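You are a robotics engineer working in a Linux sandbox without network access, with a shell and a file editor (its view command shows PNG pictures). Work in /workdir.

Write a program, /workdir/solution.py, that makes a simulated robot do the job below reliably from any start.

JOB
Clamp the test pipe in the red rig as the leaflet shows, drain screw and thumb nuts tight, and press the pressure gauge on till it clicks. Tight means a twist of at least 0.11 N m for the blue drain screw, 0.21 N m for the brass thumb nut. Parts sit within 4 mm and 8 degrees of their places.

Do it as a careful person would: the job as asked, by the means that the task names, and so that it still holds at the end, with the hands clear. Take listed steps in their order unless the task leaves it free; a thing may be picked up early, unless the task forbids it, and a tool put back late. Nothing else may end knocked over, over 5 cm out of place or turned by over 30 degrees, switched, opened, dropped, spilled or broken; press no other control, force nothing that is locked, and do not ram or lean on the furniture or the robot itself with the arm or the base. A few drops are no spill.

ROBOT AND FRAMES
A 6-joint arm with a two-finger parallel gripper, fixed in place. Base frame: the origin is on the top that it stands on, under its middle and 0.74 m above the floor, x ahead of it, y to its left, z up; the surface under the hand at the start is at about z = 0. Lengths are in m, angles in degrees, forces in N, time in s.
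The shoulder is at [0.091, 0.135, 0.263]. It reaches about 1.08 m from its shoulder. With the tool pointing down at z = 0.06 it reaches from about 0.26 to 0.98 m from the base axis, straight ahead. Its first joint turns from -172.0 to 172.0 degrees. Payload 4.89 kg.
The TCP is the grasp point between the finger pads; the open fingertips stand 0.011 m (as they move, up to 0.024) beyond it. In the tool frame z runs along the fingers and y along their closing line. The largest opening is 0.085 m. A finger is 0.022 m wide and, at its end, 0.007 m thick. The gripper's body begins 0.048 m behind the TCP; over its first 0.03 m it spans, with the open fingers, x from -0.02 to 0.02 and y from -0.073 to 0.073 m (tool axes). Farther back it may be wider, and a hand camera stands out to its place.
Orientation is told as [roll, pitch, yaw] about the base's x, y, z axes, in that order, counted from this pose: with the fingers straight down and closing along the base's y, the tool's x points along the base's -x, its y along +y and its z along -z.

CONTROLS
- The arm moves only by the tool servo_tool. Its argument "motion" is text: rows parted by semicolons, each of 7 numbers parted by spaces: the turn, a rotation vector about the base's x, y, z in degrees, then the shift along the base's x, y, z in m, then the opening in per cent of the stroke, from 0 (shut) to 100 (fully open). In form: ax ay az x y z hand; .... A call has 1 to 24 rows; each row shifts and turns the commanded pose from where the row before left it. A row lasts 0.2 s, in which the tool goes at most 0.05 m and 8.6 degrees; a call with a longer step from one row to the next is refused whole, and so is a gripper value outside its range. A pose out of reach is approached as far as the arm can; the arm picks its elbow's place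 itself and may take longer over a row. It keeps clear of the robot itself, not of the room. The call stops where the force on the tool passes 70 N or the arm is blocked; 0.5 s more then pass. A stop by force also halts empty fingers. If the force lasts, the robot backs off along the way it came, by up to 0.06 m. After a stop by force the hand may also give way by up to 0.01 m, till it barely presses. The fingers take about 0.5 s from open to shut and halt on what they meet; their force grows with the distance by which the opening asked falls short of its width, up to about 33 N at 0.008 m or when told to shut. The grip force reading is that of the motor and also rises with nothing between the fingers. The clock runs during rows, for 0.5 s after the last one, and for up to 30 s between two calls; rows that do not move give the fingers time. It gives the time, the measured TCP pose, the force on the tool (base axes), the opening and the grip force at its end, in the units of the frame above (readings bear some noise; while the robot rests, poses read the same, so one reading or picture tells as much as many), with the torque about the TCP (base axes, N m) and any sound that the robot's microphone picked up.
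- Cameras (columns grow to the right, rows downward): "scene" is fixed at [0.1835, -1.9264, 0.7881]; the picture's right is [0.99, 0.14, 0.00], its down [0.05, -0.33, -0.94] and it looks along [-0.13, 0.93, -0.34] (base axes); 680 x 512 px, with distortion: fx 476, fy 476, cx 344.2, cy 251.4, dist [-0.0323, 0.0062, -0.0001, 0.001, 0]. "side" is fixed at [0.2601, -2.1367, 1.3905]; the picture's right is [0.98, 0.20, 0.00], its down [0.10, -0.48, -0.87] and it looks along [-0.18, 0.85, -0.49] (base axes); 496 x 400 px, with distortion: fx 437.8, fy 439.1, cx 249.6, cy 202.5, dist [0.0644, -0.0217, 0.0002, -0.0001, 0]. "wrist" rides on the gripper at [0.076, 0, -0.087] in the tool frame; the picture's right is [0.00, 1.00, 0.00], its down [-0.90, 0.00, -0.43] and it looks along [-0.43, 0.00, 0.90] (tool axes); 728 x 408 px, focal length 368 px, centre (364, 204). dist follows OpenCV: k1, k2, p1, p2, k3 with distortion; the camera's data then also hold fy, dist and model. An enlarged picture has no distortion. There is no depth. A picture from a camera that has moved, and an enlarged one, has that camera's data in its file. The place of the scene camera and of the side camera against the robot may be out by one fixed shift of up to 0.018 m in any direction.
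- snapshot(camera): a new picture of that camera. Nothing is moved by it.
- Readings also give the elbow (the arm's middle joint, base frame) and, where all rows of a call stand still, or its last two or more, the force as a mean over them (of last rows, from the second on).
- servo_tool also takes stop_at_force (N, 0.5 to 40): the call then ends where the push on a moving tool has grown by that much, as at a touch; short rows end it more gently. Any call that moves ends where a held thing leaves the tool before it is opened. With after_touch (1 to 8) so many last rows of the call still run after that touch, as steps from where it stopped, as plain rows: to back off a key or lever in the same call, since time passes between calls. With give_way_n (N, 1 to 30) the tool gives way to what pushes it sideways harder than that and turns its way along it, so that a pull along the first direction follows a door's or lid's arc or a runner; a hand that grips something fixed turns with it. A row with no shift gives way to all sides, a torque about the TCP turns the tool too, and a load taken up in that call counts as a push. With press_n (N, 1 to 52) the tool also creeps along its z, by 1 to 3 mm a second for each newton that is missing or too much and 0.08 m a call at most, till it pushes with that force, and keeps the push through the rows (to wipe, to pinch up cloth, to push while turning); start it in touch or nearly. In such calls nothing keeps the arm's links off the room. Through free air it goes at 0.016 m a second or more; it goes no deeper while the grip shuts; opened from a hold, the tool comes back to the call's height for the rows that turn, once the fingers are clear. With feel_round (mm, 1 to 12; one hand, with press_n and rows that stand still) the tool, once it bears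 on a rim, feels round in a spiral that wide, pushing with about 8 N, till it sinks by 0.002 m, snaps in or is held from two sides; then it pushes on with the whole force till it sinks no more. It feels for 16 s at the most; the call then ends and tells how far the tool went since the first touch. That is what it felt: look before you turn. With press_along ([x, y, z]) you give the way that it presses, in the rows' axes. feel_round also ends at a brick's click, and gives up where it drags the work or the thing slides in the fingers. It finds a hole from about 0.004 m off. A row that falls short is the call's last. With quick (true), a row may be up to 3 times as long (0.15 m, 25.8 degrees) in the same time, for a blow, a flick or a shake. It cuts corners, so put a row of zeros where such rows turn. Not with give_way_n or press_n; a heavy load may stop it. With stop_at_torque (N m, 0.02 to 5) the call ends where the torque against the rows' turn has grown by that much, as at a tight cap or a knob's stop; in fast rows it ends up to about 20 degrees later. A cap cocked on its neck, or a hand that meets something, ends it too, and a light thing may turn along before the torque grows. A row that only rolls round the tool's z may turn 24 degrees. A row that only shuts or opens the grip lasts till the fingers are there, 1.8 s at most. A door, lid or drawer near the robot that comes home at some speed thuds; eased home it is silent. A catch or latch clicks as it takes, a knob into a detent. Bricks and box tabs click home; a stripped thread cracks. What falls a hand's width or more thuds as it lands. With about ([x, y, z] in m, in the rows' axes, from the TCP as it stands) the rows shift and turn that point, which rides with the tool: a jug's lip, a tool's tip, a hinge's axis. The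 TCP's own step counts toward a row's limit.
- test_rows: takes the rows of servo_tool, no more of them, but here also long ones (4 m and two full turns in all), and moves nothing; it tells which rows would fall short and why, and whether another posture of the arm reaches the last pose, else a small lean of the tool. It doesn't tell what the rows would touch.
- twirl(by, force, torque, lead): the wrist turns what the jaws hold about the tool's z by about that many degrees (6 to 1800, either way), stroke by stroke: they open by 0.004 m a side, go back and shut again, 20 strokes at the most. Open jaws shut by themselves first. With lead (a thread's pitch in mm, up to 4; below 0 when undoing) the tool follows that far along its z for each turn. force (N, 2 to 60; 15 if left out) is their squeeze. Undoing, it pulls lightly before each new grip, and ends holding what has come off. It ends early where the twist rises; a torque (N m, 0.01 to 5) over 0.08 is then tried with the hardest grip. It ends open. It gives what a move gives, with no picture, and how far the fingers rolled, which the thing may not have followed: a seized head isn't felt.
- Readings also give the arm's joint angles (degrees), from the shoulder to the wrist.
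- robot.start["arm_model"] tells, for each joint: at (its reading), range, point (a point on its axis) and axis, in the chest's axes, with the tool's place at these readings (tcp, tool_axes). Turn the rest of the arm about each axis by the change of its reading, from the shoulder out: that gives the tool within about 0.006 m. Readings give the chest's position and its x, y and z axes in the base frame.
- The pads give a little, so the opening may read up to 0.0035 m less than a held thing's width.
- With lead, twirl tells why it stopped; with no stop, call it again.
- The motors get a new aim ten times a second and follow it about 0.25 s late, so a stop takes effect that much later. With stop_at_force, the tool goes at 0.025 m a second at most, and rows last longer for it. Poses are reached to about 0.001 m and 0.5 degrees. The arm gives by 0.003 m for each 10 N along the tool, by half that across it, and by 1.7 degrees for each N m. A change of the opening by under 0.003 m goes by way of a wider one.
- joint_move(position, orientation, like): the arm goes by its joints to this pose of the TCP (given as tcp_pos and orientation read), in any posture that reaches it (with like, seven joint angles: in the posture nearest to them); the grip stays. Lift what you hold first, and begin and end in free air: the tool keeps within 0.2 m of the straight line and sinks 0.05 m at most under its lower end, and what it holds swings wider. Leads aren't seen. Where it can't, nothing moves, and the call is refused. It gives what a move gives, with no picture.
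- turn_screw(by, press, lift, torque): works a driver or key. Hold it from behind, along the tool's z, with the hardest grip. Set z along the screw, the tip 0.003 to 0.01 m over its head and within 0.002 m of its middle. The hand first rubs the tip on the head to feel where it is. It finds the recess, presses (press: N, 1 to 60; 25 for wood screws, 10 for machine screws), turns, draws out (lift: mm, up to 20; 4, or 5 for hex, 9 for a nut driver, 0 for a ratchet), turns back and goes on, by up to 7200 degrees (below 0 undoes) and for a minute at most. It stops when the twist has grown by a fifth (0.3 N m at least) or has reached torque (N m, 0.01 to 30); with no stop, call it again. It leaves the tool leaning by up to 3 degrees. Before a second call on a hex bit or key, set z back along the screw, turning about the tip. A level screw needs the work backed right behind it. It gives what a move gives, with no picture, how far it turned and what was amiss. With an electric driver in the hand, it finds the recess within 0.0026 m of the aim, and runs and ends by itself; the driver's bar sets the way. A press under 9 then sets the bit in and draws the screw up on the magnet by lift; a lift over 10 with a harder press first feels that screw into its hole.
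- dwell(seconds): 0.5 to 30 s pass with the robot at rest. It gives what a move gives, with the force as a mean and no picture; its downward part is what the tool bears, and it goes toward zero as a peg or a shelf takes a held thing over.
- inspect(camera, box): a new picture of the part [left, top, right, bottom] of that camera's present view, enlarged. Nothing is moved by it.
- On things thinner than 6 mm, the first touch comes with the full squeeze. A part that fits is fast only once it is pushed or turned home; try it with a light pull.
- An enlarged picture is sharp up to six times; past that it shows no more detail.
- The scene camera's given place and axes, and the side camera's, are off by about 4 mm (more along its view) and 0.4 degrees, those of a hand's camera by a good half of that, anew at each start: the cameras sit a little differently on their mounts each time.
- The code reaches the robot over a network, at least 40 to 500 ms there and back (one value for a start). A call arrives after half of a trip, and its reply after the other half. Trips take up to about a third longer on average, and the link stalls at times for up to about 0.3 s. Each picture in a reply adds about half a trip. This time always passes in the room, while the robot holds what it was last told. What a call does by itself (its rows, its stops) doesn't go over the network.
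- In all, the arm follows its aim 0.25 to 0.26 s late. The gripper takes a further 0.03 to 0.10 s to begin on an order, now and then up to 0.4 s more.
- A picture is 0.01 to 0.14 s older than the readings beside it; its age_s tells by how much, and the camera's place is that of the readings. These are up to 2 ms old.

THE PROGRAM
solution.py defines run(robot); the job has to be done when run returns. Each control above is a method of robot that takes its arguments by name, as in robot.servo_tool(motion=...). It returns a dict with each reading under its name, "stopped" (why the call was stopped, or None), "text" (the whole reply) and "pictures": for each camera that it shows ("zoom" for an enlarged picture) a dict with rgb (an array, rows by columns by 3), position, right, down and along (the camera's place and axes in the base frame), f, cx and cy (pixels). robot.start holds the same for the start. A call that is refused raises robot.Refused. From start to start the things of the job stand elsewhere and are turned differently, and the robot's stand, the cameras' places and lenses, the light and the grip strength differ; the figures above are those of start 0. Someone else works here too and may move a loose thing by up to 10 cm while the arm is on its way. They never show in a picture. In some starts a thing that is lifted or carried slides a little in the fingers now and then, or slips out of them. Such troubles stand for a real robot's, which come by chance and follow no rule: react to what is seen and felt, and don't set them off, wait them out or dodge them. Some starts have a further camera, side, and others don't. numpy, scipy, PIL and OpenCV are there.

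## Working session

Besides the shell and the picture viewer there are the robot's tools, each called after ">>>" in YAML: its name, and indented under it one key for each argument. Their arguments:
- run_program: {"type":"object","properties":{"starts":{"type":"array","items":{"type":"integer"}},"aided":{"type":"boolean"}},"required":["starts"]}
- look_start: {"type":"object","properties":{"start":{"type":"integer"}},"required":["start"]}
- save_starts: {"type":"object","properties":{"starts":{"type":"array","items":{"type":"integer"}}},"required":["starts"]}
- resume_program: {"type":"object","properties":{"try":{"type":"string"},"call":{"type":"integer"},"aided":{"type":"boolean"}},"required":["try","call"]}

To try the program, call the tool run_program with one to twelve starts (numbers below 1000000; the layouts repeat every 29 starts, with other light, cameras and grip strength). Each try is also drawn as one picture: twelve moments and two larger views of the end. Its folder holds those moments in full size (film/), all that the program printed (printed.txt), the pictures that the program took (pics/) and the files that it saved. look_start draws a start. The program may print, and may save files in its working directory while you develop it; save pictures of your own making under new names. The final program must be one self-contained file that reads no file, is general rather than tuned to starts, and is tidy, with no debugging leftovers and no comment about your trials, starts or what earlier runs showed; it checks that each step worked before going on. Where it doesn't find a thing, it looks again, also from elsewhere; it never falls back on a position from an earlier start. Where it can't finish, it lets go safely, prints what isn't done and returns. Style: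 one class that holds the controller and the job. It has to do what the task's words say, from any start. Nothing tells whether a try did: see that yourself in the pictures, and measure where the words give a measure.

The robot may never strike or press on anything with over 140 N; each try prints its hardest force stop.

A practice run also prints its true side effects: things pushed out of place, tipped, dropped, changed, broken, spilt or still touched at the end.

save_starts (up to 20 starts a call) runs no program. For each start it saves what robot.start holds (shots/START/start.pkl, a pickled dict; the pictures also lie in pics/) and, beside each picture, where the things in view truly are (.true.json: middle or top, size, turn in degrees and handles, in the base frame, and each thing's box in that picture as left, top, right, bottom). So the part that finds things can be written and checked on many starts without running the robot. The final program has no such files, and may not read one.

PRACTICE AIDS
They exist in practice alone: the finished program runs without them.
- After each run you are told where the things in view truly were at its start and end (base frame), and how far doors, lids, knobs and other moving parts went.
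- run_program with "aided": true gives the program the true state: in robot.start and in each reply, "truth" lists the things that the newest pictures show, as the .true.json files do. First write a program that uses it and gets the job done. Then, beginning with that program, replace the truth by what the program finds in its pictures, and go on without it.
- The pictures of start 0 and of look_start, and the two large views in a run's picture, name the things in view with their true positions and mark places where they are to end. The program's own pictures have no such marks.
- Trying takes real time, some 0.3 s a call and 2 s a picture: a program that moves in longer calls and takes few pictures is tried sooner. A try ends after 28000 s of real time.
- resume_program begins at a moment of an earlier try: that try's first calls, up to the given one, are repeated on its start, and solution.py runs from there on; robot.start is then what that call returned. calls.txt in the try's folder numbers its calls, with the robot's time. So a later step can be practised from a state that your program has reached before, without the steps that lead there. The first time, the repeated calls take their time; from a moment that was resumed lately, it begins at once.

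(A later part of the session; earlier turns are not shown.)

```bash
cd /workdir; sed -n 1,420p solution.py
```

```text
"""Build the leak-test set-up of the leaflet on the red rig.

The hand camera finds the rig and the parts by fitting models of them to the edges in its
pictures. Each part is gripped where the hand has room, measured again between the fingers,
fed in by feel and checked in a last picture. Lengths are in m, angles in degrees.
"""
import re
from functools import lru_cache, reduce
from itertools import groupby, product, takewhile
from types import SimpleNamespace

import cv2
import numpy as np
from scipy.spatial.transform import Rotation

X, Y, Z = np.eye(3)


# ---------------------------------------------------------------- poses and solids

def unit(v):
    return v / np.maximum(np.linalg.norm(v, axis=-1, keepdims=True), 1e-12)


def turn(axis, degrees):
    return Rotation.from_rotvec(np.multiply(axis, degrees), degrees=True).as_matrix()


def frame(place=(0, 0, 0), axes=np.eye(3)):
    pose = np.eye(4)
    pose[:3, :3], pose[:3, 3] = axes, place
    return pose


def carry(pose, points):
    return np.asarray(points) @ pose[:3, :3].T + pose[:3, 3]


def shifted(pose, by):
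    return frame(pose[:3, 3] + by, pose[:3, :3])


def angle(a, b):
    return np.degrees(np.arccos(np.clip(unit(a) @ unit(b), -1, 1)))


def heading(pose):
    return np.degrees(np.arctan2(pose[1, 0], pose[0, 0]))


def upright(pose):
    return angle(pose[:3, 2], Z) < 35


def gap(a, b):
    """Level distance between two poses."""
    return np.linalg.norm(a[:2, 3] - b[:2, 3])


def circle(radius, z=0.0, x=0.0, y=0.0, count=12):
    a = np.arange(count) * 2 * np.pi / count
    return np.column_stack([x + radius * np.cos(a), y + radius * np.sin(a), np.full(count, z)])


def prism(outline, low, high, rounded=False, pose=np.eye(4), step=0.004):
    """A convex block: a counter-clockwise outline drawn out along z.

    Each row of its edges holds a point, the edge's direction, the normals of the two faces that
    meet there, and 1 where the edge shows only as an outline (the side of a cylinder).
    """
    def along(a, b):
        count = max(1, round(np.linalg.norm(b - a) / step))
        return a + (b - a) * ((np.arange(count) + 0.5) / count)[:, None]

    foot = np.column_stack([np.asarray(outline)[:, :2], np.full(len(outline), low)])
    rise = Z * (high - low)
    ways = unit(np.roll(foot, -1, axis=0) - foot)
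    sides = np.cross(ways, Z)
    edges = []
    for i, (a, b) in enumerate(zip(foot, np.roll(foot, -1, axis=0))):
        edges += [[*p, *ways[i], *sides[i], *-Z, 0] for p in along(a, b)]
        edges += [[*p, *ways[i], *sides[i], *Z, 0] for p in along(a + rise, b + rise)]
        edges += [[*p, *Z, *sides[i], *sides[i - 1], rounded] for p in along(a, a + rise)]
    edges = np.array(edges, float)
    edges[:, :12] = (edges[:, :12].reshape(-1, 3) @ pose[:3, :3].T).reshape(-1, 12)
    edges[:, :3] += pose[:3, 3]
    normals = np.vstack([sides, -Z, Z]) @ pose[:3, :3].T
    corners = carry(pose, np.vstack([foot, foot + rise]))
    return SimpleNamespace(corners=corners, normals=normals, edges=edges,
                           limits=(corners @ normals.T).max(axis=0))


def box(xs, ys, zs, **more):
    return prism([(xs[0], ys[0]), (xs[1], ys[0]), (xs[1], ys[1]), (xs[0], ys[1])], *zs, **more)


def cylinder(radius, low, high, x=0.0, y=0.0, **more):
    count = int(np.clip(4 * round(radius / 0.002), 16, 48))
    return prism(circle(radius / np.cos(np.pi / count), 0, x, y, count), low, high, True, **more)


def bore(radius, z, x=0.0, y=0.0, facing=Z):
    """The edges of a hole's mouth."""
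    points = circle(radius, z, x, y, int(np.clip(radius / 0.0005, 12, 48)))
    ways = unit(np.cross(Z, points - [x, y, z]))
    return np.array([[*p, *w, *facing, *facing, 0] for p, w in zip(points, ways)])


def through(radius, height, x=0.0):
    return np.vstack([bore(radius, height, x), bore(radius, 0.0, x, facing=-Z)])


def top_edges_only(block):
    """For a block whose sides mirror the table: only the edges of its top show."""
    block.edges = block.edges[(block.edges[:, 11] > 0.5)]
    block.edges[:, 6:9] = Z
    return block


def solid(blocks, bores=(), **facts):
    return SimpleNamespace(blocks=blocks, corners=np.vstack([b.corners for b in blocks]),
                           edges=np.vstack([b.edges for b in blocks] + list(bores)), **facts)


def lowest(model, pose):
    return carry(pose, model.corners)[:, 2].min()


def resting(model, axes, level=0.0):
    """The pose in which the model, turned so, touches that level."""
    return frame(Z * (level - lowest(model, frame(axes=axes))), axes)


def pierced(model, eye, points, reach=1.0, inset=0.0003):
    """Which lines from the eye to the points (model's axes) run into the model."""
    hit = np.zeros(len(points), bool)
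    for block in model.blocks:
        rate = (points - eye) @ block.normals.T
        at = (block.limits - inset - block.normals @ eye) / np.where(rate == 0, 1e-12, rate)
        enter = np.where(rate < 0, at, 0).max(axis=1)
        hit |= enter < np.minimum(np.where(rate >= 0, at, np.inf).min(axis=1), reach)
    return hit


# ---------------------------------------------------------------- the things of the job
# The rig's origin is on the table under its ring; x runs through the studs, -y is its front.

PLATE, STUD, STUD_TOP, BOSS, BOSS_TOP = 0.0157, 0.058, 0.1491, -0.070, 0.030
BAR_TOP, DIAL = 0.124, 0.0515
RIG = solid([box((-0.0895, 0.0895), (-0.0873, 0.0475), (0, PLATE)),
             cylinder(0.0337, PLATE, 0.021), cylinder(0.0096, PLATE, BOSS_TOP, y=BOSS),
             cylinder(0.004, PLATE, STUD_TOP, x=-STUD), cylinder(0.004, PLATE, STUD_TOP, x=STUD)],
            [bore(0.0297, 0.021), bore(0.0055, BOSS_TOP, y=BOSS)])
LEAFLET = solid([prism([(-0.0965, 0), (0.0965, 0), (0.06, 0.265)], -0.21, 0.21, step=0.015,
                       pose=frame(axes=np.column_stack([Y, Z, X])))])

# A part's origin is the middle of its underside. skin: points that show its colour.
PARTS = {
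    "screw": solid([cylinder(0.0035, 0, 0.012), cylinder(0.0062, 0.012, 0.0195),
                    cylinder(0.0117, 0.0195, 0.032)],
                   colour="blue", skin=circle(0.0095, 0.026)),
    "seal": solid([cylinder(0.0277, 0, 0.008), cylinder(0.0203, 0.008, 0.0192)],
                  colour="dark", skin=circle(0.012, 0.019)),
    "pipe": solid([cylinder(0.0239, 0, 0.08)], [through(0.021, 0.08)],
                  colour="black", skin=np.vstack([circle(0.014, 0.078), circle(0.014, 0.05)])),
    "plug": solid([cylinder(0.0205, 0, 0.012), cylinder(0.0277, 0.012, 0.02),
                   cylinder(0.009, 0.02, 0.0365), cylinder(0.005, 0.0365, 0.051)],
                  colour="orange", skin=circle(0.021, 0.018)),
    "bar": solid([top_edges_only(box((-0.075, 0.075), (-0.02, 0.02), (0, 0.012)))],
                 [bore(0.01, 0.012), bore(0.005, 0.012, -STUD), bore(0.005, 0.012, STUD)],
                 colour="metal", skin=np.array([(x, y, 0.012) for y in (-0.013, 0.013)
                                                for x in np.linspace(-0.065, 0.065, 8)])),
    "washer": solid([cylinder(0.011, 0, 0.008)], [through(0.0054, 0.008)],
                    colour="grey", skin=circle(0.008, 0.007)),
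    "nut": solid([cylinder(0.009, 0, 0.005), cylinder(0.0146, 0.005, 0.0158)],
                 [through(0.0045, 0.0158)], colour="brass", skin=circle(0.01, 0.0158)),
    "gauge": solid([cylinder(0.01, 0, 0.0155), cylinder(0.0078, 0.0155, 0.026),
                    cylinder(0.025, -0.0105, 0.0105, pose=frame((0, 0, DIAL), turn(X, 90)))],
                   colour="steel", skin=np.array([(x, y, DIAL) for y in (-0.006, 0.006)
                                                  for x in (-0.01, -0.003, 0.003, 0.01)])),
}
# The heights between which a part's axis is of brass: that shows which way it lies.
BRASS_END = {"screw": (0.003, 0.014), "plug": (0.028, 0.046), "gauge": (0.003, 0.018)}

# The tilts at which a part may lie after a fall, and the tilt from which it still rights itself.
FALLEN = {"screw": (66, 90, 105, 180), "seal": (180,), "pipe": (90,), "plug": (90, 126),
          "bar": (), "washer": (90,), "nut": (90, 180), "gauge": (74, 80, 90, 101, 105, 124, 146, 169)}
RIGHTS_ITSELF = {"seal": 70, "pipe": 20, "plug": 60, "washer": 60, "nut": 70}
# A fallen gauge is on its rim, or at these tilts rolled about its stem: flat or propped up.
GAUGE_ROLLS = {80: (-58, -35, 35, 58), 90: (90,), 105: (-50, 50, 90)}

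# The pads' gap, the height of the grip's middle, how deep that lies in the pads, the height
# that the pads stay above, and the directions from which the part can be gripped so. A part is
# fitted in its first grip; a round one that has fallen over is taken by its last.
ALL_ROUND = range(0, 360, 10)
GRIPS = {"screw": [(0.0246, 0.0255, 0.007, 0.002, ALL_ROUND)],
         "seal": [(0.041, 0.015, 0.0055, 0.0095, ALL_ROUND), (0.056, 0.004, 0.007, 0.001, ALL_ROUND)],
         "pipe": [(0.0486, 0.060, 0.012, 0.002, ALL_ROUND)],
         "plug": [(0.0178, 0.030, 0.008, 0.022, ALL_ROUND), (0.056, 0.016, 0.009, 0.002, ALL_ROUND)],
         "bar": [(0.040, 0.007, 0.005, 0.002, (0, 180))],
         "washer": [(0.021, 0.0055, 0.004, 0.0015, ALL_ROUND)],
         "nut": [(0.030, 0.011, 0.007, 0.002, ALL_ROUND)],
         "gauge": [(0.024, DIAL, 0.012, 0.002, (0, 180)), (0.050, DIAL, 0.010, 0.002, (90, 270))]}

# The leaflet's steps: the part, its place on the rig, the heights of its underside where it
# begins to enter and where it slides no farther, and the headings that it may have.
STEPS = [SimpleNamespace(kind=kind, place=np.array(place), entry=entry, stop=stop, yaws=yaws)
         for kind, place, entry, stop, yaws in [
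             ("screw", (0, BOSS, 0.019), BOSS_TOP, 0.0265, ALL_ROUND),
             ("seal", (0, 0, 0.016), 0.021, 0.016, ALL_ROUND),
             ("pipe", (0, 0, 0.024), 0.036, 0.024, ALL_ROUND),
             ("plug", (0, 0, 0.092), 0.104, 0.092, ALL_ROUND),
             ("bar", (0, 0, 0.112), 0.150, 0.112, (0, 180)),
             ("washer", (-STUD, 0, 0.124), 0.150, 0.124, ALL_ROUND),
             ("washer", (STUD, 0, 0.124), 0.150, 0.124, ALL_ROUND),
             ("nut", (-STUD, 0, 0.132), 0.150, 0.139, ALL_ROUND),
             ("nut", (STUD, 0, 0.132), 0.150, 0.139, ALL_ROUND),
             ("gauge", (0, 0, 0.129), 0.144, 0.129, (0,))]]
# From this far over its seat, a part is guided so well that it slides down by itself.
SLIDES_DOWN = {"bar": 0.014, "washer": 0.016}
PRESS_AT = {"bar": (-0.068, -0.035, 0.035, 0.068)}
RESTS_ON = {"pipe": "seal", "plug": "pipe", "gauge": "plug"}
# The twists (N m) that count as tight, and those that are aimed at.
TIGHT, TWISTS = {"screw": 0.11, "nut": 0.21}, {"screw": 0.16, "nut": 0.25}
PITCH, FREE_TURNS = 0.00125, 3.6


# ---------------------------------------------------------------- the robot's shape

STROKE, PAD = 0.085, 0.011
CAMERA, CAMERA_LEAN = np.array([0.076, 0.0, -0.087]), 25.6
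DOWN = np.diag([-1.0, 1.0, -1.0])
HUB = np.array([0.06, 0.0, 0.263])
UPPER_ARM, FOREARM, SIDESTEP, WRIST, HAND = 0.425, 0.392, 0.134, 0.1, 0.242
REACH, SWING_RANGE, ROLL_RANGE = (0.162, 0.811), 102, 168
MAST, MAST_ROOM = np.array([-0.225, -0.095]), 0.158
ROBOT_FOOT = solid([box((-0.3, 0.15), (-0.22, 0.12), (0, 0.095), step=1)])
BALL = unit(np.array([p for p in product((-1, 0, 1), repeat=3) if any(p)], float))


def fingertip(width):
    """How far the fingertips stand beyond the TCP."""
    return np.sqrt(0.05715 ** 2 - (width / 2 - 0.0052) ** 2) - 0.0326


def finger_boxes(width):
    """The x, y and z ranges that the fingers take up."""
    half, tip = width / 2, fingertip(width)
    boxes = [((-PAD, PAD), (half, half + 0.007), (tip - 0.04, tip)),
             ((-PAD, PAD), (half, half + 0.0135), (tip - 0.045, tip - 0.007)),
             ((-0.02, 0.02), (half, half + 0.024), (tip - 0.07, tip - 0.036)),
             ((-0.02, 0.02), (half, 0.073), (-0.09, tip - 0.056))]
    return boxes + [(xs, (-ys[1], -ys[0]), zs) for xs, ys, zs in boxes]


def fingers(width):
    return solid([box(*ranges, step=1) for ranges in finger_boxes(width)])


def lattice(*ranges):
    """Points on the faces of a box."""
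    ticks = [np.linspace(low, high, 2 + int((high - low) / 0.007)) for low, high in ranges]
    points = np.stack(np.meshgrid(*ticks), axis=-1).reshape(-1, 3)
    return points[((points == points.min(axis=0)) | (points == points.max(axis=0))).any(axis=1)]


@lru_cache
def hand_points(width):
    """Points on the fingers, the gripper's body, its plug and its camera."""
    boxes = finger_boxes(width) + [((-0.02, 0.02), (-0.04, 0.04), (-0.08, -0.048)),
                                   ((-0.054, -0.031), (-0.016, 0.016), (-0.12, -0.08)),
                                   ((0.038, 0.102), (-0.016, 0.016), (-0.12, -0.08))]
    rings = [circle(0.038, z, count=32) for z in np.arange(-0.078, -0.17, -0.008)]
    return np.vstack([lattice(*ranges) for ranges in boxes] + rings + [circle(0.029, -0.08, count=24)])


def wrist_axes(place, way):
    """The axis of the arm's hinges and that of its last joint but one."""
    x, y, _ = place - HAND * way - HUB
    swing = np.arctan2(y, x) - np.arcsin(min(1.0, SIDESTEP / np.hypot(x, y)))
    hinge = np.array([-np.sin(swing), np.cos(swing), 0])
    return hinge, unit(np.cross(way, hinge))


def roll_of(tool):
    """The angle of the last joint."""
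    link = wrist_axes(tool[:3, 3], tool[:3, 2])[1]
    return np.degrees(np.arctan2(-tool[:3, 0] @ np.cross(tool[:3, 2], link), -tool[:3, 0] @ link))


def tool_at(place, way, roll):
    ahead = turn(way, roll) @ -wrist_axes(place, way)[1]
    return frame(place, np.column_stack([ahead, np.cross(way, ahead), way]))


def camera_at(eye, way, yaw):
    """The tool's pose in which its camera looks that way from there."""
    up = turn(Z, yaw) @ X
    up = unit(up - way * (up @ way))
    axes = np.column_stack([up, np.cross(way, up), way]) @ turn(Y, CAMERA_LEAN)
    return frame(eye - axes @ CAMERA, axes)


def arm_points(tool):
    """Points on the arm's links with the tool in that pose; None where it is out of reach."""
    place, way = tool[:3, 3], tool[:3, 2]
    hinge, link = wrist_axes(place, way)
    shoulder, wrist = HUB + SIDESTEP * hinge, place - HAND * way
    bend = wrist - WRIST * link
    span = np.linalg.norm(bend - shoulder)
    if not REACH[0] < span < REACH[1] or angle(hinge, Y) > SWING_RANGE or abs(roll_of(tool)) > ROLL_RANGE:
        return None
    out, part = (bend - shoulder) / span, (UPPER_ARM ** 2 - FOREARM ** 2 + span ** 2) / (2 * span)
    elbow = shoulder + part * out + np.sqrt(UPPER_ARM ** 2 - part ** 2) * np.cross(out, hinge)
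    if np.linalg.norm(elbow[:2] - MAST) < MAST_ROOM:
        return None
    links = [(shoulder, elbow, 12, 0.06), (elbow - 0.127 * hinge, bend - 0.127 * hinge, 14, 0.045),
             (bend - 0.14 * hinge, bend, 6, 0.045), (bend - 0.02 * link, wrist + 0.02 * link, 6, 0.045),
             (wrist - 0.02 * way, wrist + 0.08 * way, 5, 0.045)]
    return np.vstack([(np.linspace(a, b, count)[:, None] + radius * BALL).reshape(-1, 3)
                      for a, b, count, radius in links])


def lifted(tool, height):
    """The pose raised to that height, and drawn in where the arm doesn't reach it up there."""
    tool = shifted(tool, Z * (height - tool[2, 3]))
    inward = unit((HUB - tool[:3, 3]) * (1, 1, 0))
    poses = (shifted(tool, inward * way) for by in np.arange(0, 0.15, 0.01) for way in (by, -by))
    return next((pose for pose in poses if arm_points(pose) is not None), tool)


def over(tool):
    """The pose above a grip from which the camera shows the part."""
    return shifted(tool, Z * max(0.125 - tool[2, 3], 0.07))


def row(start, goal):
    """The turn and the shift that lead from one pose to the next."""
    spin = Rotation.from_matrix(goal[:3, :3] @ start[:3, :3].T).as_rotvec(degrees=True)
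    return np.concatenate([spin, goal[:3, 3] - start[:3, 3]])


def after(pose, step):
    """The pose to which a row leads."""
    return frame(pose[:3, 3] + step[3:6], turn(step[:3], 1) @ pose[:3, :3])


def between(start, goal, stride=0.04):
    """Poses a row apart that lead round the base, with the last joint inside its range."""
    def terms(tool):
        x, y, z = tool[:3, 3] - HUB
        return np.array([np.hypot(x, y), np.arctan2(y, x), z, roll_of(tool), *tool[:3, 2]])

    count = 1
    while True:
        poses = [tool_at(HUB + [far * np.cos(swing), far * np.sin(swing), z], unit(np.array(way)), roll)
                 for far, swing, z, roll, *way in np.linspace(terms(start), terms(goal), count + 1)]
        steps = np.array([row(a, b) for a, b in zip(poses, poses[1:])])
        excess = max(np.linalg.norm(steps[:, :3], axis=1).max() / 7,
                     np.linalg.norm(steps[:, 3:], axis=1).max() / stride)
        if excess <= 1:
            return poses[1:]
        count = int(np.ceil(count * excess))


def holds(kind, pose):
    """The ways to grip a part that lies so: the tool's pose in the part's axes, the pads' gap,
    how awkward that grip is, and whether the part can be fitted in it."""
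    offsets = np.arange(-5, 6) * 0.0125 if kind == "bar" else (0,)
    stances = [(0, 0)] + [(sign * slant, 0) for slant in (10, 20, 30, 38, 45, 52, 60) for sign in (-1, 1)]
    stances += [(0, aside) for aside in (-0.006, 0.006) if kind != "bar"]
    grips = GRIPS[kind] if upright(pose) or kind == "gauge" else GRIPS[kind][-1:]
    for grip, (slant, aside), offset in product(grips, stances, offsets):
        width, middle, depth, floor, yaws = grip
        room = middle - floor
        if not upright(pose):
            room = carry(pose, middle * Z)[2] - lowest(PARTS[kind], pose) - 0.002
        sine, cosine = abs(np.sin(np.radians(slant))), np.cos(np.radians(slant))
        from_side = min(PAD, room / (2 * sine + 1e-6))
        from_end = min(depth, (room - from_side * sine) / cosine)
        pinch = np.array([np.sign(-slant) * (PAD - from_side) + aside, 0, fingertip(width) - from_end])
        for yaw in yaws:
            up = pose[2, :3] @ turn(Z, yaw)
            if abs(up[1]) < (0.35 if abs(up[2]) > 0.8 else 0.1):
                lean = slant + (0 if upright(pose) else np.degrees(np.arctan2(up[0], up[2])))
                axes = turn(Z, yaw) @ turn(Y, lean) @ DOWN
                lean, first = angle(axes[:, 2], -Z), grip is GRIPS[kind][0]
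                yield SimpleNamespace(pose=frame((offset, 0, middle) - axes @ pinch, axes), width=width,
                                      cost=lean / 6 + 40 * abs(offset) + 200 * abs(aside) + 4 * (not first),
                                      may_fit=upright(pose) and first and lean < 25 and abs(offset) < 0.03)


# ---------------------------------------------------------------- the map of heights

CELL, MAP_CORNER, CLUTTER, TALLEST_LOOSE = 0.002, np.array([-0.3, -1.15]), 0.024, 0.085
MAP = np.dstack([*np.meshgrid(MAP_CORNER[0] + CELL * np.arange(780), MAP_CORNER[1] + CELL * np.arange(1150)),
                 np.zeros((1150, 780))]).astype(np.float32)


def cells(points):
    return (points[..., :2] - MAP_CORNER) / CELL


def disc(radius):
    return cv2.getStructuringElement(cv2.MORPH_ELLIPSE, (2 * round(radius / CELL) + 1,) * 2)


def heights_of(things):
    """The top of these things over each cell of the map."""
    heights = np.zeros(MAP.shape[:2], np.float32)
    for model, pose in things:
        for block in model.blocks:
            corners, normals = carry(pose, block.corners), block.normals @ pose[:3, :3].T
            hull = cv2.convexHull(np.rint(cells(corners)).astype(np.int32))
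            under = cv2.fillConvexPoly(np.zeros(heights.shape, np.uint8), hull, 1).nonzero()
            normals = normals[normals[:, 2] > 0.1]
            tops = ((corners @ normals.T).max(axis=0) - MAP[under] @ normals.T) / normals[:, 2]
            heights[under] = np.maximum(heights[under], tops.min(axis=1))
    return heights
# ---------------------------------------------------------------- pictures
```

```bash
cd /workdir; sed -n 420,830p solution.py
```

```text
# ---------------------------------------------------------------- pictures

TABLE_GREEN = np.array([95.5, 116.0, 98.0])


def make_view(picture, tool=None, width=None, mount=np.eye(4)):
    """A picture with its camera's pose; mount corrects a hand camera's seat on the tool."""
    axes = Rotation.from_matrix(np.array([picture[k] for k in ("right", "down", "along")]).T)
    told = frame(picture["position"], axes.as_matrix())
    view = SimpleNamespace(image=cv2.GaussianBlur(picture["rgb"].astype(np.float32), (0, 0), 0.7),
                           focal=picture["f"], centre=np.array([picture["cx"], picture["cy"]]) - 0.5,
                           told=told, pose=told, tool=tool, screens=[])
    if tool is not None:
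        view.screens.append((fingers(width), tool))
        remount(view, mount)
    return view


def remount(view, mount):
    view.pose = view.tool @ mount @ np.linalg.inv(view.tool) @ view.told


def project(view, points):
    local = (points - view.pose[:3, 3]) @ view.pose[:3, :3]
    return view.centre + view.focal * local[..., :2] / np.maximum(local[..., 2:], 0.005)


def rays(view, pixels):
    flat = (np.asarray(pixels, float) - view.centre) / view.focal
    return np.column_stack([flat, np.ones(len(flat))]) @ view.pose[:3, :3].T


def on_level(view, pixels, z):
    """Where the pixels' lines of sight meet a level plane."""
    ways, eye = rays(view, pixels), view.pose[:3, 3]
    return eye + ways * (z - eye[2]) / np.minimum(ways[:, 2:], -1e-3)


def in_picture(view, pixels, margin=2):
    size = np.array(view.image.shape[1::-1])
    return ((pixels >= margin) & (pixels < size - 1 - margin)).all(axis=-1)


def lookup(layer, pixels, *more):
    u, v = np.moveaxis(np.rint(pixels).astype(int), -1, 0)
    return layer[(v.clip(0, layer.shape[0] - 1), u.clip(0, layer.shape[1] - 1), *more)]


def silhouette(view, things, grow=0):
    mask = np.zeros(view.image.shape[:2], np.uint8)
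    for model, pose in things:
        for block in model.blocks:
            pixels = project(view, carry(pose, block.corners)).clip(-2e4, 2e4)
            cv2.fillConvexPoly(mask, cv2.convexHull(np.rint(pixels).astype(np.int32)), 1)
    return cv2.dilate(mask, np.ones((2 * grow + 1,) * 2, np.uint8)) > 0


def redness(image):
    r, g, b = np.moveaxis(image, 2, 0)
    return (r > 1.55 * g) & (r > 1.55 * b) & (g - b < 0.13 * r) & (r > 40)


def colours(view):
    """Masks of the colours in a picture, with the table's green as the standard of the light."""
    if not hasattr(view, "masks"):
        r, g, b = np.moveaxis(view.image, 2, 0)
        green = (g > 1.08 * r) & (g > 1.04 * b) & (g > 35)
        light = np.median(view.image[green], axis=0) if green.mean() > 0.02 else TABLE_GREEN
        r, g, b = np.moveaxis(view.image * (TABLE_GREEN / light).astype(np.float32) + 1, 2, 0)
        r, b = r / g, b / g
        table = (r < 0.91) & (b < 0.93) & (b > 0.65) & (r > 0.6) & (g > 24)
        plain = ~table & (np.abs(r - 1) < 0.14 + 4 / g) & (np.abs(b - 1) < 0.16 + 4 / g)
        glare = (view.image.max(axis=2) > 248) & (view.image.min(axis=2) > 190)
        yellow = (r > 0.92) & (r < 1.55) & (b < 0.75) & (g > 40)
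        stem = (yellow | ((r > 0.92) & (r < 2.1) & (b < 0.35))).astype(np.uint8)
        view.masks = dict(
            table=table, brass=yellow | ((g > 205) & (r < 1.3)) | glare,
            stem=cv2.morphologyEx(stem, cv2.MORPH_CLOSE, np.ones((15, 15))) > 0,
            blue=(b > 1.25) & (r < 0.9) & (g > 30), orange=(r > 1.55) & (b < 0.76) & (g > 35),
            black=(g < 24) | ((g < 70) & (r > 0.97) & (b > 0.85)), dark=plain & (g > 24) & (g < 90),
            grey=plain & (g < 165), steel=(plain & (g > 45)) | glare,
            metal=(plain & (g > 70) & (b > 0.925 * r)) | glare)
    return view.masks


def screened(view, points, screens):
    """Which points lie behind the fingers or behind those other things."""
    behind = np.zeros(len(points), bool)
    for screen, where in [*view.screens, *screens]:
        back = np.linalg.inv(where)
        behind |= pierced(screen, carry(back, view.pose[:3, 3]), carry(back, points), inset=0.0)
    return behind


def outlines(view, model, pose, screens=()):
    """The model's edges that the camera can see: points, their normals and which are its rim."""
    back = np.linalg.inv(pose)
    eye, edges = carry(back, view.pose[:3, 3]), model.edges
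    one, other = (((eye - edges[:, :3]) * edges[:, k:k + 3]).sum(axis=1) > 0 for k in (6, 9))
    edges = edges[np.where(edges[:, 12] > 0, one ^ other, one | other)]
    edges = edges[~pierced(model, eye, edges[:, :3])]
    normals = unit(np.cross(edges[:, 3:6], edges[:, :3] - eye))
    normals *= np.where((normals * (edges[:, 6:9] + edges[:, 9:12])).sum(axis=1) < 0, -1, 1)[:, None]
    rim = ~pierced(model, eye, edges[:, :3] + 0.0005 * normals, reach=np.inf)
    mouth = (edges[:, 6:9] == edges[:, 9:12]).all(axis=1)
    points, normals = carry(pose, edges[:, :3]), normals @ pose[:3, :3].T
    seen = in_picture(view, project(view, points)) & ~screened(view, points, screens)
    share = seen[rim | mouth].mean() if (rim | mouth).any() else 0.0
    return SimpleNamespace(points=points[seen], normals=normals[seen], rim=rim[seen],
                           mouth=mouth[seen], share=share)


def edge_gaps(view, lines, reach):
    """How far, in m along the normals, the picture's edges lie from the model's; nan for none."""
    sight = lines.points - view.pose[:3, 3]
    across = lines.normals @ view.pose[:3, :2]
    scale = view.focal / (sight @ view.pose[:3, 2] * np.linalg.norm(across, axis=1))
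    across = unit(across)
    span = max(2.0, reach * np.median(scale))
    steps = np.arange(-np.ceil(span) - 2, np.ceil(span) + 2.1, 0.5)
    spots = project(view, lines.points)[:, None] + steps[:, None] * across[:, None]
    beside = 1.5 * across[:, None, ::-1] * (1, -1)
    left, middle, right = (cv2.remap(view.image, (spots + k * beside).astype(np.float32), None,
                                     cv2.INTER_CUBIC, borderMode=cv2.BORDER_REPLICATE)
                           for k in (-1, 0, 1))
    profile = (left + middle + right) / 3
    slope = np.linalg.norm(profile[:, 2:] - profile[:, :-2], axis=2)
    slant = np.linalg.norm(left - right, axis=2)[:, 2:-2] / 3
    before, here, after = slope[:, :-2], slope[:, 1:-1], slope[:, 2:]
    peak = (here >= before) & (here > after) & (here > 4) & (slant < 0.6 * here)
    best = (np.sqrt(here) * peak * np.exp(-(steps[2:-2] / span) ** 2)).argmax(axis=1)
    before, here, after, peak = (a[np.arange(len(best)), best] for a in (before, here, after, peak))
    found = steps[2:-2][best] + 0.25 * (before - after) / np.minimum(before - 2 * here + after, -1e-6)
    return np.where(peak, found / scale, np.nan), scale


def fit(views, model, pose, slack, reaches, screens=(), mount=None):
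    """Move a model until its edges lie on those of the pictures.

    slack tells how far it may shift (m) and turn (degrees) along and about the base's axes. With
    a mount, the camera's seat on the tool is fitted as well, in place.
    """
    slack = np.concatenate([slack[:3], np.radians(slack[3:]), [0.005] * 3 + [0.01] * 3])
    moved = np.zeros(12)
    for reach in reaches:
        rows, gaps, noise = [], [], []
        for view in views:
            lines = outlines(view, model, pose, screens)
            if not len(lines.points):
                continue
            off, scale = edge_gaps(view, lines, reach)
            at, n, axes = lines.points, lines.normals, view.tool[:3, :3]
            seat = np.hstack([n @ axes, np.cross(at - view.tool[:3, 3], n) @ axes])
            good = np.isfinite(off)
            rows.append(np.hstack([n, np.cross(at - pose[:3, 3], n), -seat * (mount is not None)])[good])
            gaps.append(off[good])
            noise.append(np.maximum(0.4 / scale, 0.0002)[good] * np.where(lines.rim | lines.mouth, 1, 2)[good])
        if sum(map(len, gaps)) < 8:
            break
        rows, gaps, noise = np.vstack(rows), np.concatenate(gaps), np.concatenate(noise)
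        step = np.zeros(12)
        for loose in (0.8, 0.5, 0.3, 0.2, 0.15):
            weight = 1 / (1 + ((gaps - rows @ step) / np.maximum(loose * reach, noise)) ** 2) ** 2
            weighted = rows.T * weight / (3 * noise) ** 2
            step = np.linalg.solve(weighted @ rows + np.diag(slack ** -2.0),
                                   weighted @ gaps - moved / slack ** 2)
        moved += step
        pose = frame(pose[:3, 3] + step[:3], Rotation.from_rotvec(step[3:6]).as_matrix() @ pose[:3, :3])
        if mount is not None:
            mount[:] = frame(step[6:9], Rotation.from_rotvec(step[9:]).as_matrix()) @ mount
            for view in views:
                remount(view, mount)
    return pose


def support(view, model, pose, screens=()):
    """The share of the model's rim and holes, as far as in sight, that has an edge on it."""
    lines = outlines(view, model, pose, screens)
    telling = lines.rim | lines.mouth
    if telling.sum() < 8:
        return 0.0
    off, scale = edge_gaps(view, lines, 0.001)
    return (np.abs(np.nan_to_num(off, nan=1)) < np.maximum(1 / scale, 0.0007))[telling].mean()


def red_plates(view):
    """Rough poses of the red patches that have about the size of the rig's plate, best first."""
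    red = cv2.morphologyEx(redness(view.image).astype(np.uint8), cv2.MORPH_CLOSE, np.ones((3, 3)))
    found = []
    for contour in cv2.findContours(red, cv2.RETR_EXTERNAL, cv2.CHAIN_APPROX_NONE)[0]:
        rim = on_level(view, cv2.convexHull(contour)[:, 0], PLATE)[:, :2].astype(np.float32)
        middle, sides, yaw = cv2.minAreaRect(rim)
        misfit = abs(cv2.contourArea(rim) / 0.0245 - 1)
        if misfit < 0.6 and 0.25 < np.hypot(*middle) < 1.05:
            found.append((misfit, frame((*middle, 0), turn(Z, yaw + 90 * (sides[0] < sides[1])))))
    return [pose for _, pose in sorted(found, key=lambda f: f[0])]


def find_rig(view):
    """The rig's pose in a picture from above, or None."""
    tries = [fit([view], RIG, plate @ frame(axes=turn(Z, yaw)) @ frame((0, 0.02, 0)),
                 (0.02, 0.02, 0.005, 0.3, 0.3, 10), (0.008, 0.005, 0.003, 0.002))
             for plate in red_plates(view) for yaw in (0, 180)]
    best = max(tries, key=lambda pose: support(view, RIG, pose), default=None)
    return best if best is not None and support(view, RIG, best) > 0.6 else None


def shows_table(views, points):
    """Which points of the table some picture shows bare."""
    bare = np.zeros(points.shape[:-1], bool)
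    for view in views:
        pixels = project(view, points)
        bare |= in_picture(view, pixels) & lookup(colours(view)["table"], pixels)
    return bare


def find_leaflet(views, rig):
    """The leaflet stands behind the rig, with bare table before its foot and beside its ends."""
    cell, corner = 0.004, np.array([-0.6, 0.0])
    xs, ys = np.meshgrid(corner[0] + cell * np.arange(300), corner[1] + cell * np.arange(150))
    bare = shows_table(views, carry(rig, np.dstack([xs, ys, 0 * xs])))
    marks = [(x, y, sign) for x in np.linspace(-0.2, 0.2, 11)
             for y, sign in ((-0.102, 1), (-0.091, -1), (-0.06, -1))]
    marks += [(side * x, y, sign) for side in (-1, 1) for y in (-0.09, -0.082, -0.074)
              for x, sign in ((0.219, 1), (0.204, -1))]
    marks = np.array(marks)
    places = np.mgrid[-0.24:0.24:0.005, 0.2:0.46:cell].reshape(2, -1).T
    best = (-np.inf, None)
    for yaw in range(-30, 31, 2):
        spots = places[:, None] + marks[:, :2] @ turn(Z, yaw)[:2, :2].T
        score = lookup(bare, (spots - corner) / cell) @ marks[:, 2]
        if score.max() > best[0]:
            best = (score.max(), rig @ frame((*places[score.argmax()], 0), turn(Z, yaw)))
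    return best[1]


def edge_field(view):
    """For each of eight directions, how clear an edge lies near each pixel."""
    if not hasattr(view, "field"):
        gx, gy = (cv2.Sobel(view.image, cv2.CV_32F, *d, scale=0.125) for d in ((1, 0), (0, 1)))
        xx, yy, xy = (gx * gx).sum(axis=2), (gy * gy).sum(axis=2), (gx * gy).sum(axis=2)
        way, size = 0.5 * np.arctan2(2 * xy, xx - yy), np.sqrt(xx + yy)
        clear = np.clip((size - 2) / (size + 4), 0, 1)
        spread = max(1, round(0.002 * view.focal / view.pose[2, 3]))
        near = cv2.getStructuringElement(cv2.MORPH_ELLIPSE, (2 * spread + 1,) * 2)
        view.field = np.dstack([cv2.dilate(clear * np.cos(way - np.float32(k * np.pi / 8)) ** 8, near)
                                .astype(np.float16) for k in range(8)])
    return view.field


def rest_poses(kind, tilt, level):
    """The poses of a part that lies at that tilt on that level, turned every way that matters."""
    yaws = dict(bar=range(0, 180, 5), gauge=range(0, 180, 12)).get(kind, [0])
    rolls = GAUGE_ROLLS.get(tilt, (0,)) if kind == "gauge" else (0,)
    return [resting(PARTS[kind], turn(Z, yaw) @ turn(Y, tilt) @ turn(Z, roll), level)
            for yaw in (range(0, 360, 12) if tilt % 180 else yaws) for roll in rolls]


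def skin_of(kind, pose):
    """Points that show a part's colour. The gauge's rim mirrors the table but at its top."""
    return carry(pose, PARTS[kind].skin) + 0.0215 * Z * (kind == "gauge" and abs(pose[2, 1]) < 0.35)


def tint(view, kind, pose, shifts):
    """For each shift of the pose, how well the picture shows the part's colours there."""
    def shows(colour, points):
        return lookup(colours(view)[colour], project(view, points + shifts[:, None]))

    skin = skin_of(kind, pose)
    own = shows(PARTS[kind].colour, skin)
    if kind not in BRASS_END or upright(pose):
        return own.mean(axis=1)
    stem = shows("stem", carry(pose, np.outer(np.linspace(*BRASS_END[kind], 6), Z)))
    return (own | shows("stem", skin) * (kind == "gauge")).mean(axis=1) * stem.mean(axis=1)


def likeness(view, kind, pose):
    """From 0 to 1, how well the picture shows that part in that pose."""
    model, masks = PARTS[kind], colours(view)
    lines = outlines(view, model, pose)
    if lines.share < 0.5 or not lines.rim.any():
        return 0.0
    around = project(view, (lines.points + 0.003 * lines.normals)[lines.rim])
    apart = 1 - lookup(masks[model.colour], around).mean() / 2 - lookup(~masks["table"], around).mean() / 4
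    return support(view, model, pose) * tint(view, kind, pose, np.zeros((1, 3)))[0] * apart * lines.share ** 0.5


def fit_lying(view, kind, pose):
    """Fit a part that rests on something to one picture. The bar may have an end propped up."""
    if kind != "bar":
        return fit([view], PARTS[kind], pose, (0.01, 0.01, 0.0002, 0.1, 0.1, 10), (0.003, 0.002, 0.001))
    tries = []
    for tilt in (0, -7, 7, -14, 14):
        rest = resting(PARTS[kind], turn(Z, heading(pose)) @ turn(Y, tilt))
        top = carry(rest, 0.012 * Z)
        middle = on_level(view, project(view, carry(pose, [0.012 * Z])), top[2])[0]
        tries.append(fit([view], PARTS[kind], shifted(rest, middle - top), (0.01, 0.01, 0.006, 6, 6, 8),
                         (0.006, 0.004, 0.002, 0.001)))
    return max(tries, key=lambda p: support(view, PARTS[kind], p))


def sweep(view, kind, pixels, rest):
    """Slide a part, resting so, over these pixels: its best places with their scores."""
    model = PARTS[kind]
    skin = skin_of(kind, rest).mean(axis=0)
    shifts = on_level(view, pixels, skin[2]) - skin
    colour = tint(view, kind, rest, shifts)
    shifts, colour = shifts[colour > 0.6], colour[colour > 0.6]
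    if not len(shifts):
        return []
    middle = shifts.mean(axis=0)
    lines = outlines(view, model, shifted(rest, middle))
    points, normals = (a[lines.rim | lines.mouth] for a in (lines.points, lines.normals))
    if len(points) < 10:
        return []
    across = normals @ view.pose[:3, :2]
    way = np.rint(np.arctan2(across[:, 1], across[:, 0]) * 8 / np.pi).astype(int) % 8
    edges = lookup(edge_field(view), project(view, points - middle + shifts[:, None]), way)
    score, best = colour * edges.mean(axis=1), []
    while len(best) < 3 and score.max() > 0.22:
        i = score.argmax()
        best.append(SimpleNamespace(score=score[i], pose=shifted(rest, shifts[i])))
        score = score * (np.linalg.norm(shifts - shifts[i], axis=1) > 0.015)
    return best


def same_place(kind, a, b, apart=0.02):
    """Whether two poses put a part of that kind in about the same place."""
    middle = frame(PARTS[kind].corners.mean(axis=0))
    return gap(a @ middle, b @ middle) < apart


def strongest(kind, finds, apart, rivals=1):
    """The finds in the order of their scores, with so many at most in one place."""
    kept = []
    for find in sorted(finds, key=lambda f: -f.score):
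        if sum(same_place(kind, k.pose, find.pose, apart) for k in kept) < rivals:
            kept.append(find)
    return kept


def find_in(view, kind, tilt, level, fixed):
    """Where one picture may show such a part, lying at that tilt on the table or on the rig."""
    model, rests, masks = PARTS[kind], rest_poses(kind, tilt, level), colours(view)
    size = view.focal / view.pose[2, 3]
    top = np.zeros(view.image.shape[:2], np.uint8)
    green = cv2.morphologyEx(masks["table"].astype(np.uint8), cv2.MORPH_OPEN, np.ones((9, 9)))
    if green.any():
        cv2.fillConvexPoly(top, cv2.convexHull(cv2.findNonZero(green)), 1)
    mask = masks[model.colour] & (cv2.dilate(top, np.ones((9, 9))) > 0) & ~silhouette(view, view.screens, 1)
    if level:
        mask &= silhouette(view, [thing for thing in fixed if thing[0] is not LEAFLET], round(0.03 * size))
    pixels = np.argwhere(mask & silhouette(view, fixed))[:, ::-1]
    height = skin_of(kind, rests[0])[:, 2].max()
    mask[tuple(pixels[screened(view, on_level(view, pixels, height), fixed)].T[::-1])] = False
    patches = cv2.morphologyEx(mask.astype(np.uint8), cv2.MORPH_OPEN, np.ones((2, 2)))
    patches = cv2.morphologyEx(patches, cv2.MORPH_CLOSE, np.ones((round(0.02 * size) | 1,) * 2))
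    count, labels = cv2.connectedComponents(patches)
    stride, finds = max(1, round(0.0025 * size)), []
    for label in range(1, count):
        pixels = np.argwhere(labels[::stride, ::stride] == label)[:, ::-1] * stride
        for rest in rests if len(pixels) > 8 else ():
            finds += sweep(view, kind, pixels, rest)
    finds = strongest(kind, finds, 0.03 if kind == "bar" else 0.015, 2)[:4 if kind == "bar" else 14]
    for find in finds:
        find.pose = fit_lying(view, kind, find.pose)
        find.score = likeness(view, kind, find.pose)
    return strongest(kind, [find for find in finds if find.score > 0.25], 0.015)


def weigh(views, kind, pose, fixed):
    """Fit a part to all pictures that ought to show it, lying flat or propped up, and score it."""
    model, finds = PARTS[kind], []
    views = [view for view in views if outlines(view, model, pose, fixed).share > 0.8]
    for sink, tip, weight in ((0.0002, 0.1, 1.0), (0.005, 6, 1.0 if kind == "bar" else 0.85)):
        fitted = fit(views, model, pose, (0.01, 0.01, sink, tip, tip, 10), (0.005, 0.003, 0.002, 0.001), fixed)
        fitted = shifted(fitted, Z * max(0.0, -lowest(model, fitted)))
        score = weight * sum(likeness(view, kind, fitted) for view in views) / (len(views) + 0.6)
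        finds.append(SimpleNamespace(kind=kind, pose=fitted, score=score, views=views))
    return max(finds, key=lambda find: find.score)


def parts_in(views, kind, fixed, fallen):
    """The loose parts of a kind, each with the poses that it may have, the likeliest first."""
    finds, levels = [], [0, PLATE] + [BAR_TOP for model, _ in fixed if model is PARTS["bar"]]
    for tilt, level in product((0, *FALLEN[kind]), levels) if fallen else [(0, 0)]:
        seen = [find for view in views for find in find_in(view, kind, tilt, level, fixed)]
        finds += strongest(kind, [weigh(views, kind, find.pose, fixed)
                                  for find in strongest(kind, seen, 0.015, 2)], 0.015)
    parts = [part for part in strongest(kind, finds, 0.02) if part.score > (0.37 if kind == "washer" else 0.25)
             and not any(model is PARTS[kind] and same_place(kind, pose, part.pose) for model, pose in fixed)]
    for part in parts:
        rivals = [find for find in finds if same_place(kind, find.pose, part.pose) and find.score > part.score / 2]
        part.poses = [find.pose for find in strongest(kind, rivals, 1, 4)]
        part.searched, part.faced = fallen, False
    return parts


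def dial_marks(view, pose, side):
    """How much dark print that flat face of the gauge bears: the dial has some, the back none."""
    u, v = np.mgrid[-0.018:0.018:49j, -0.018:0.018:49j]
    pixels = project(view, carry(pose, np.dstack([u, 0 * u + 0.0115 * side, DIAL + v])))
    face = cv2.remap(view.image.mean(axis=2), pixels.astype(np.float32), None, cv2.INTER_LINEAR)
    marks = cv2.morphologyEx(face, cv2.MORPH_BLACKHAT, np.ones((7, 7)))
    return marks[np.hypot(u, v) < 0.018].mean() / np.median(face)


# ---------------------------------------------------------------- the job

STILL = np.zeros(6)
EASE_IN = dict(press_n=6, give_way_n=2, press_along=[0, 0, -1])
```

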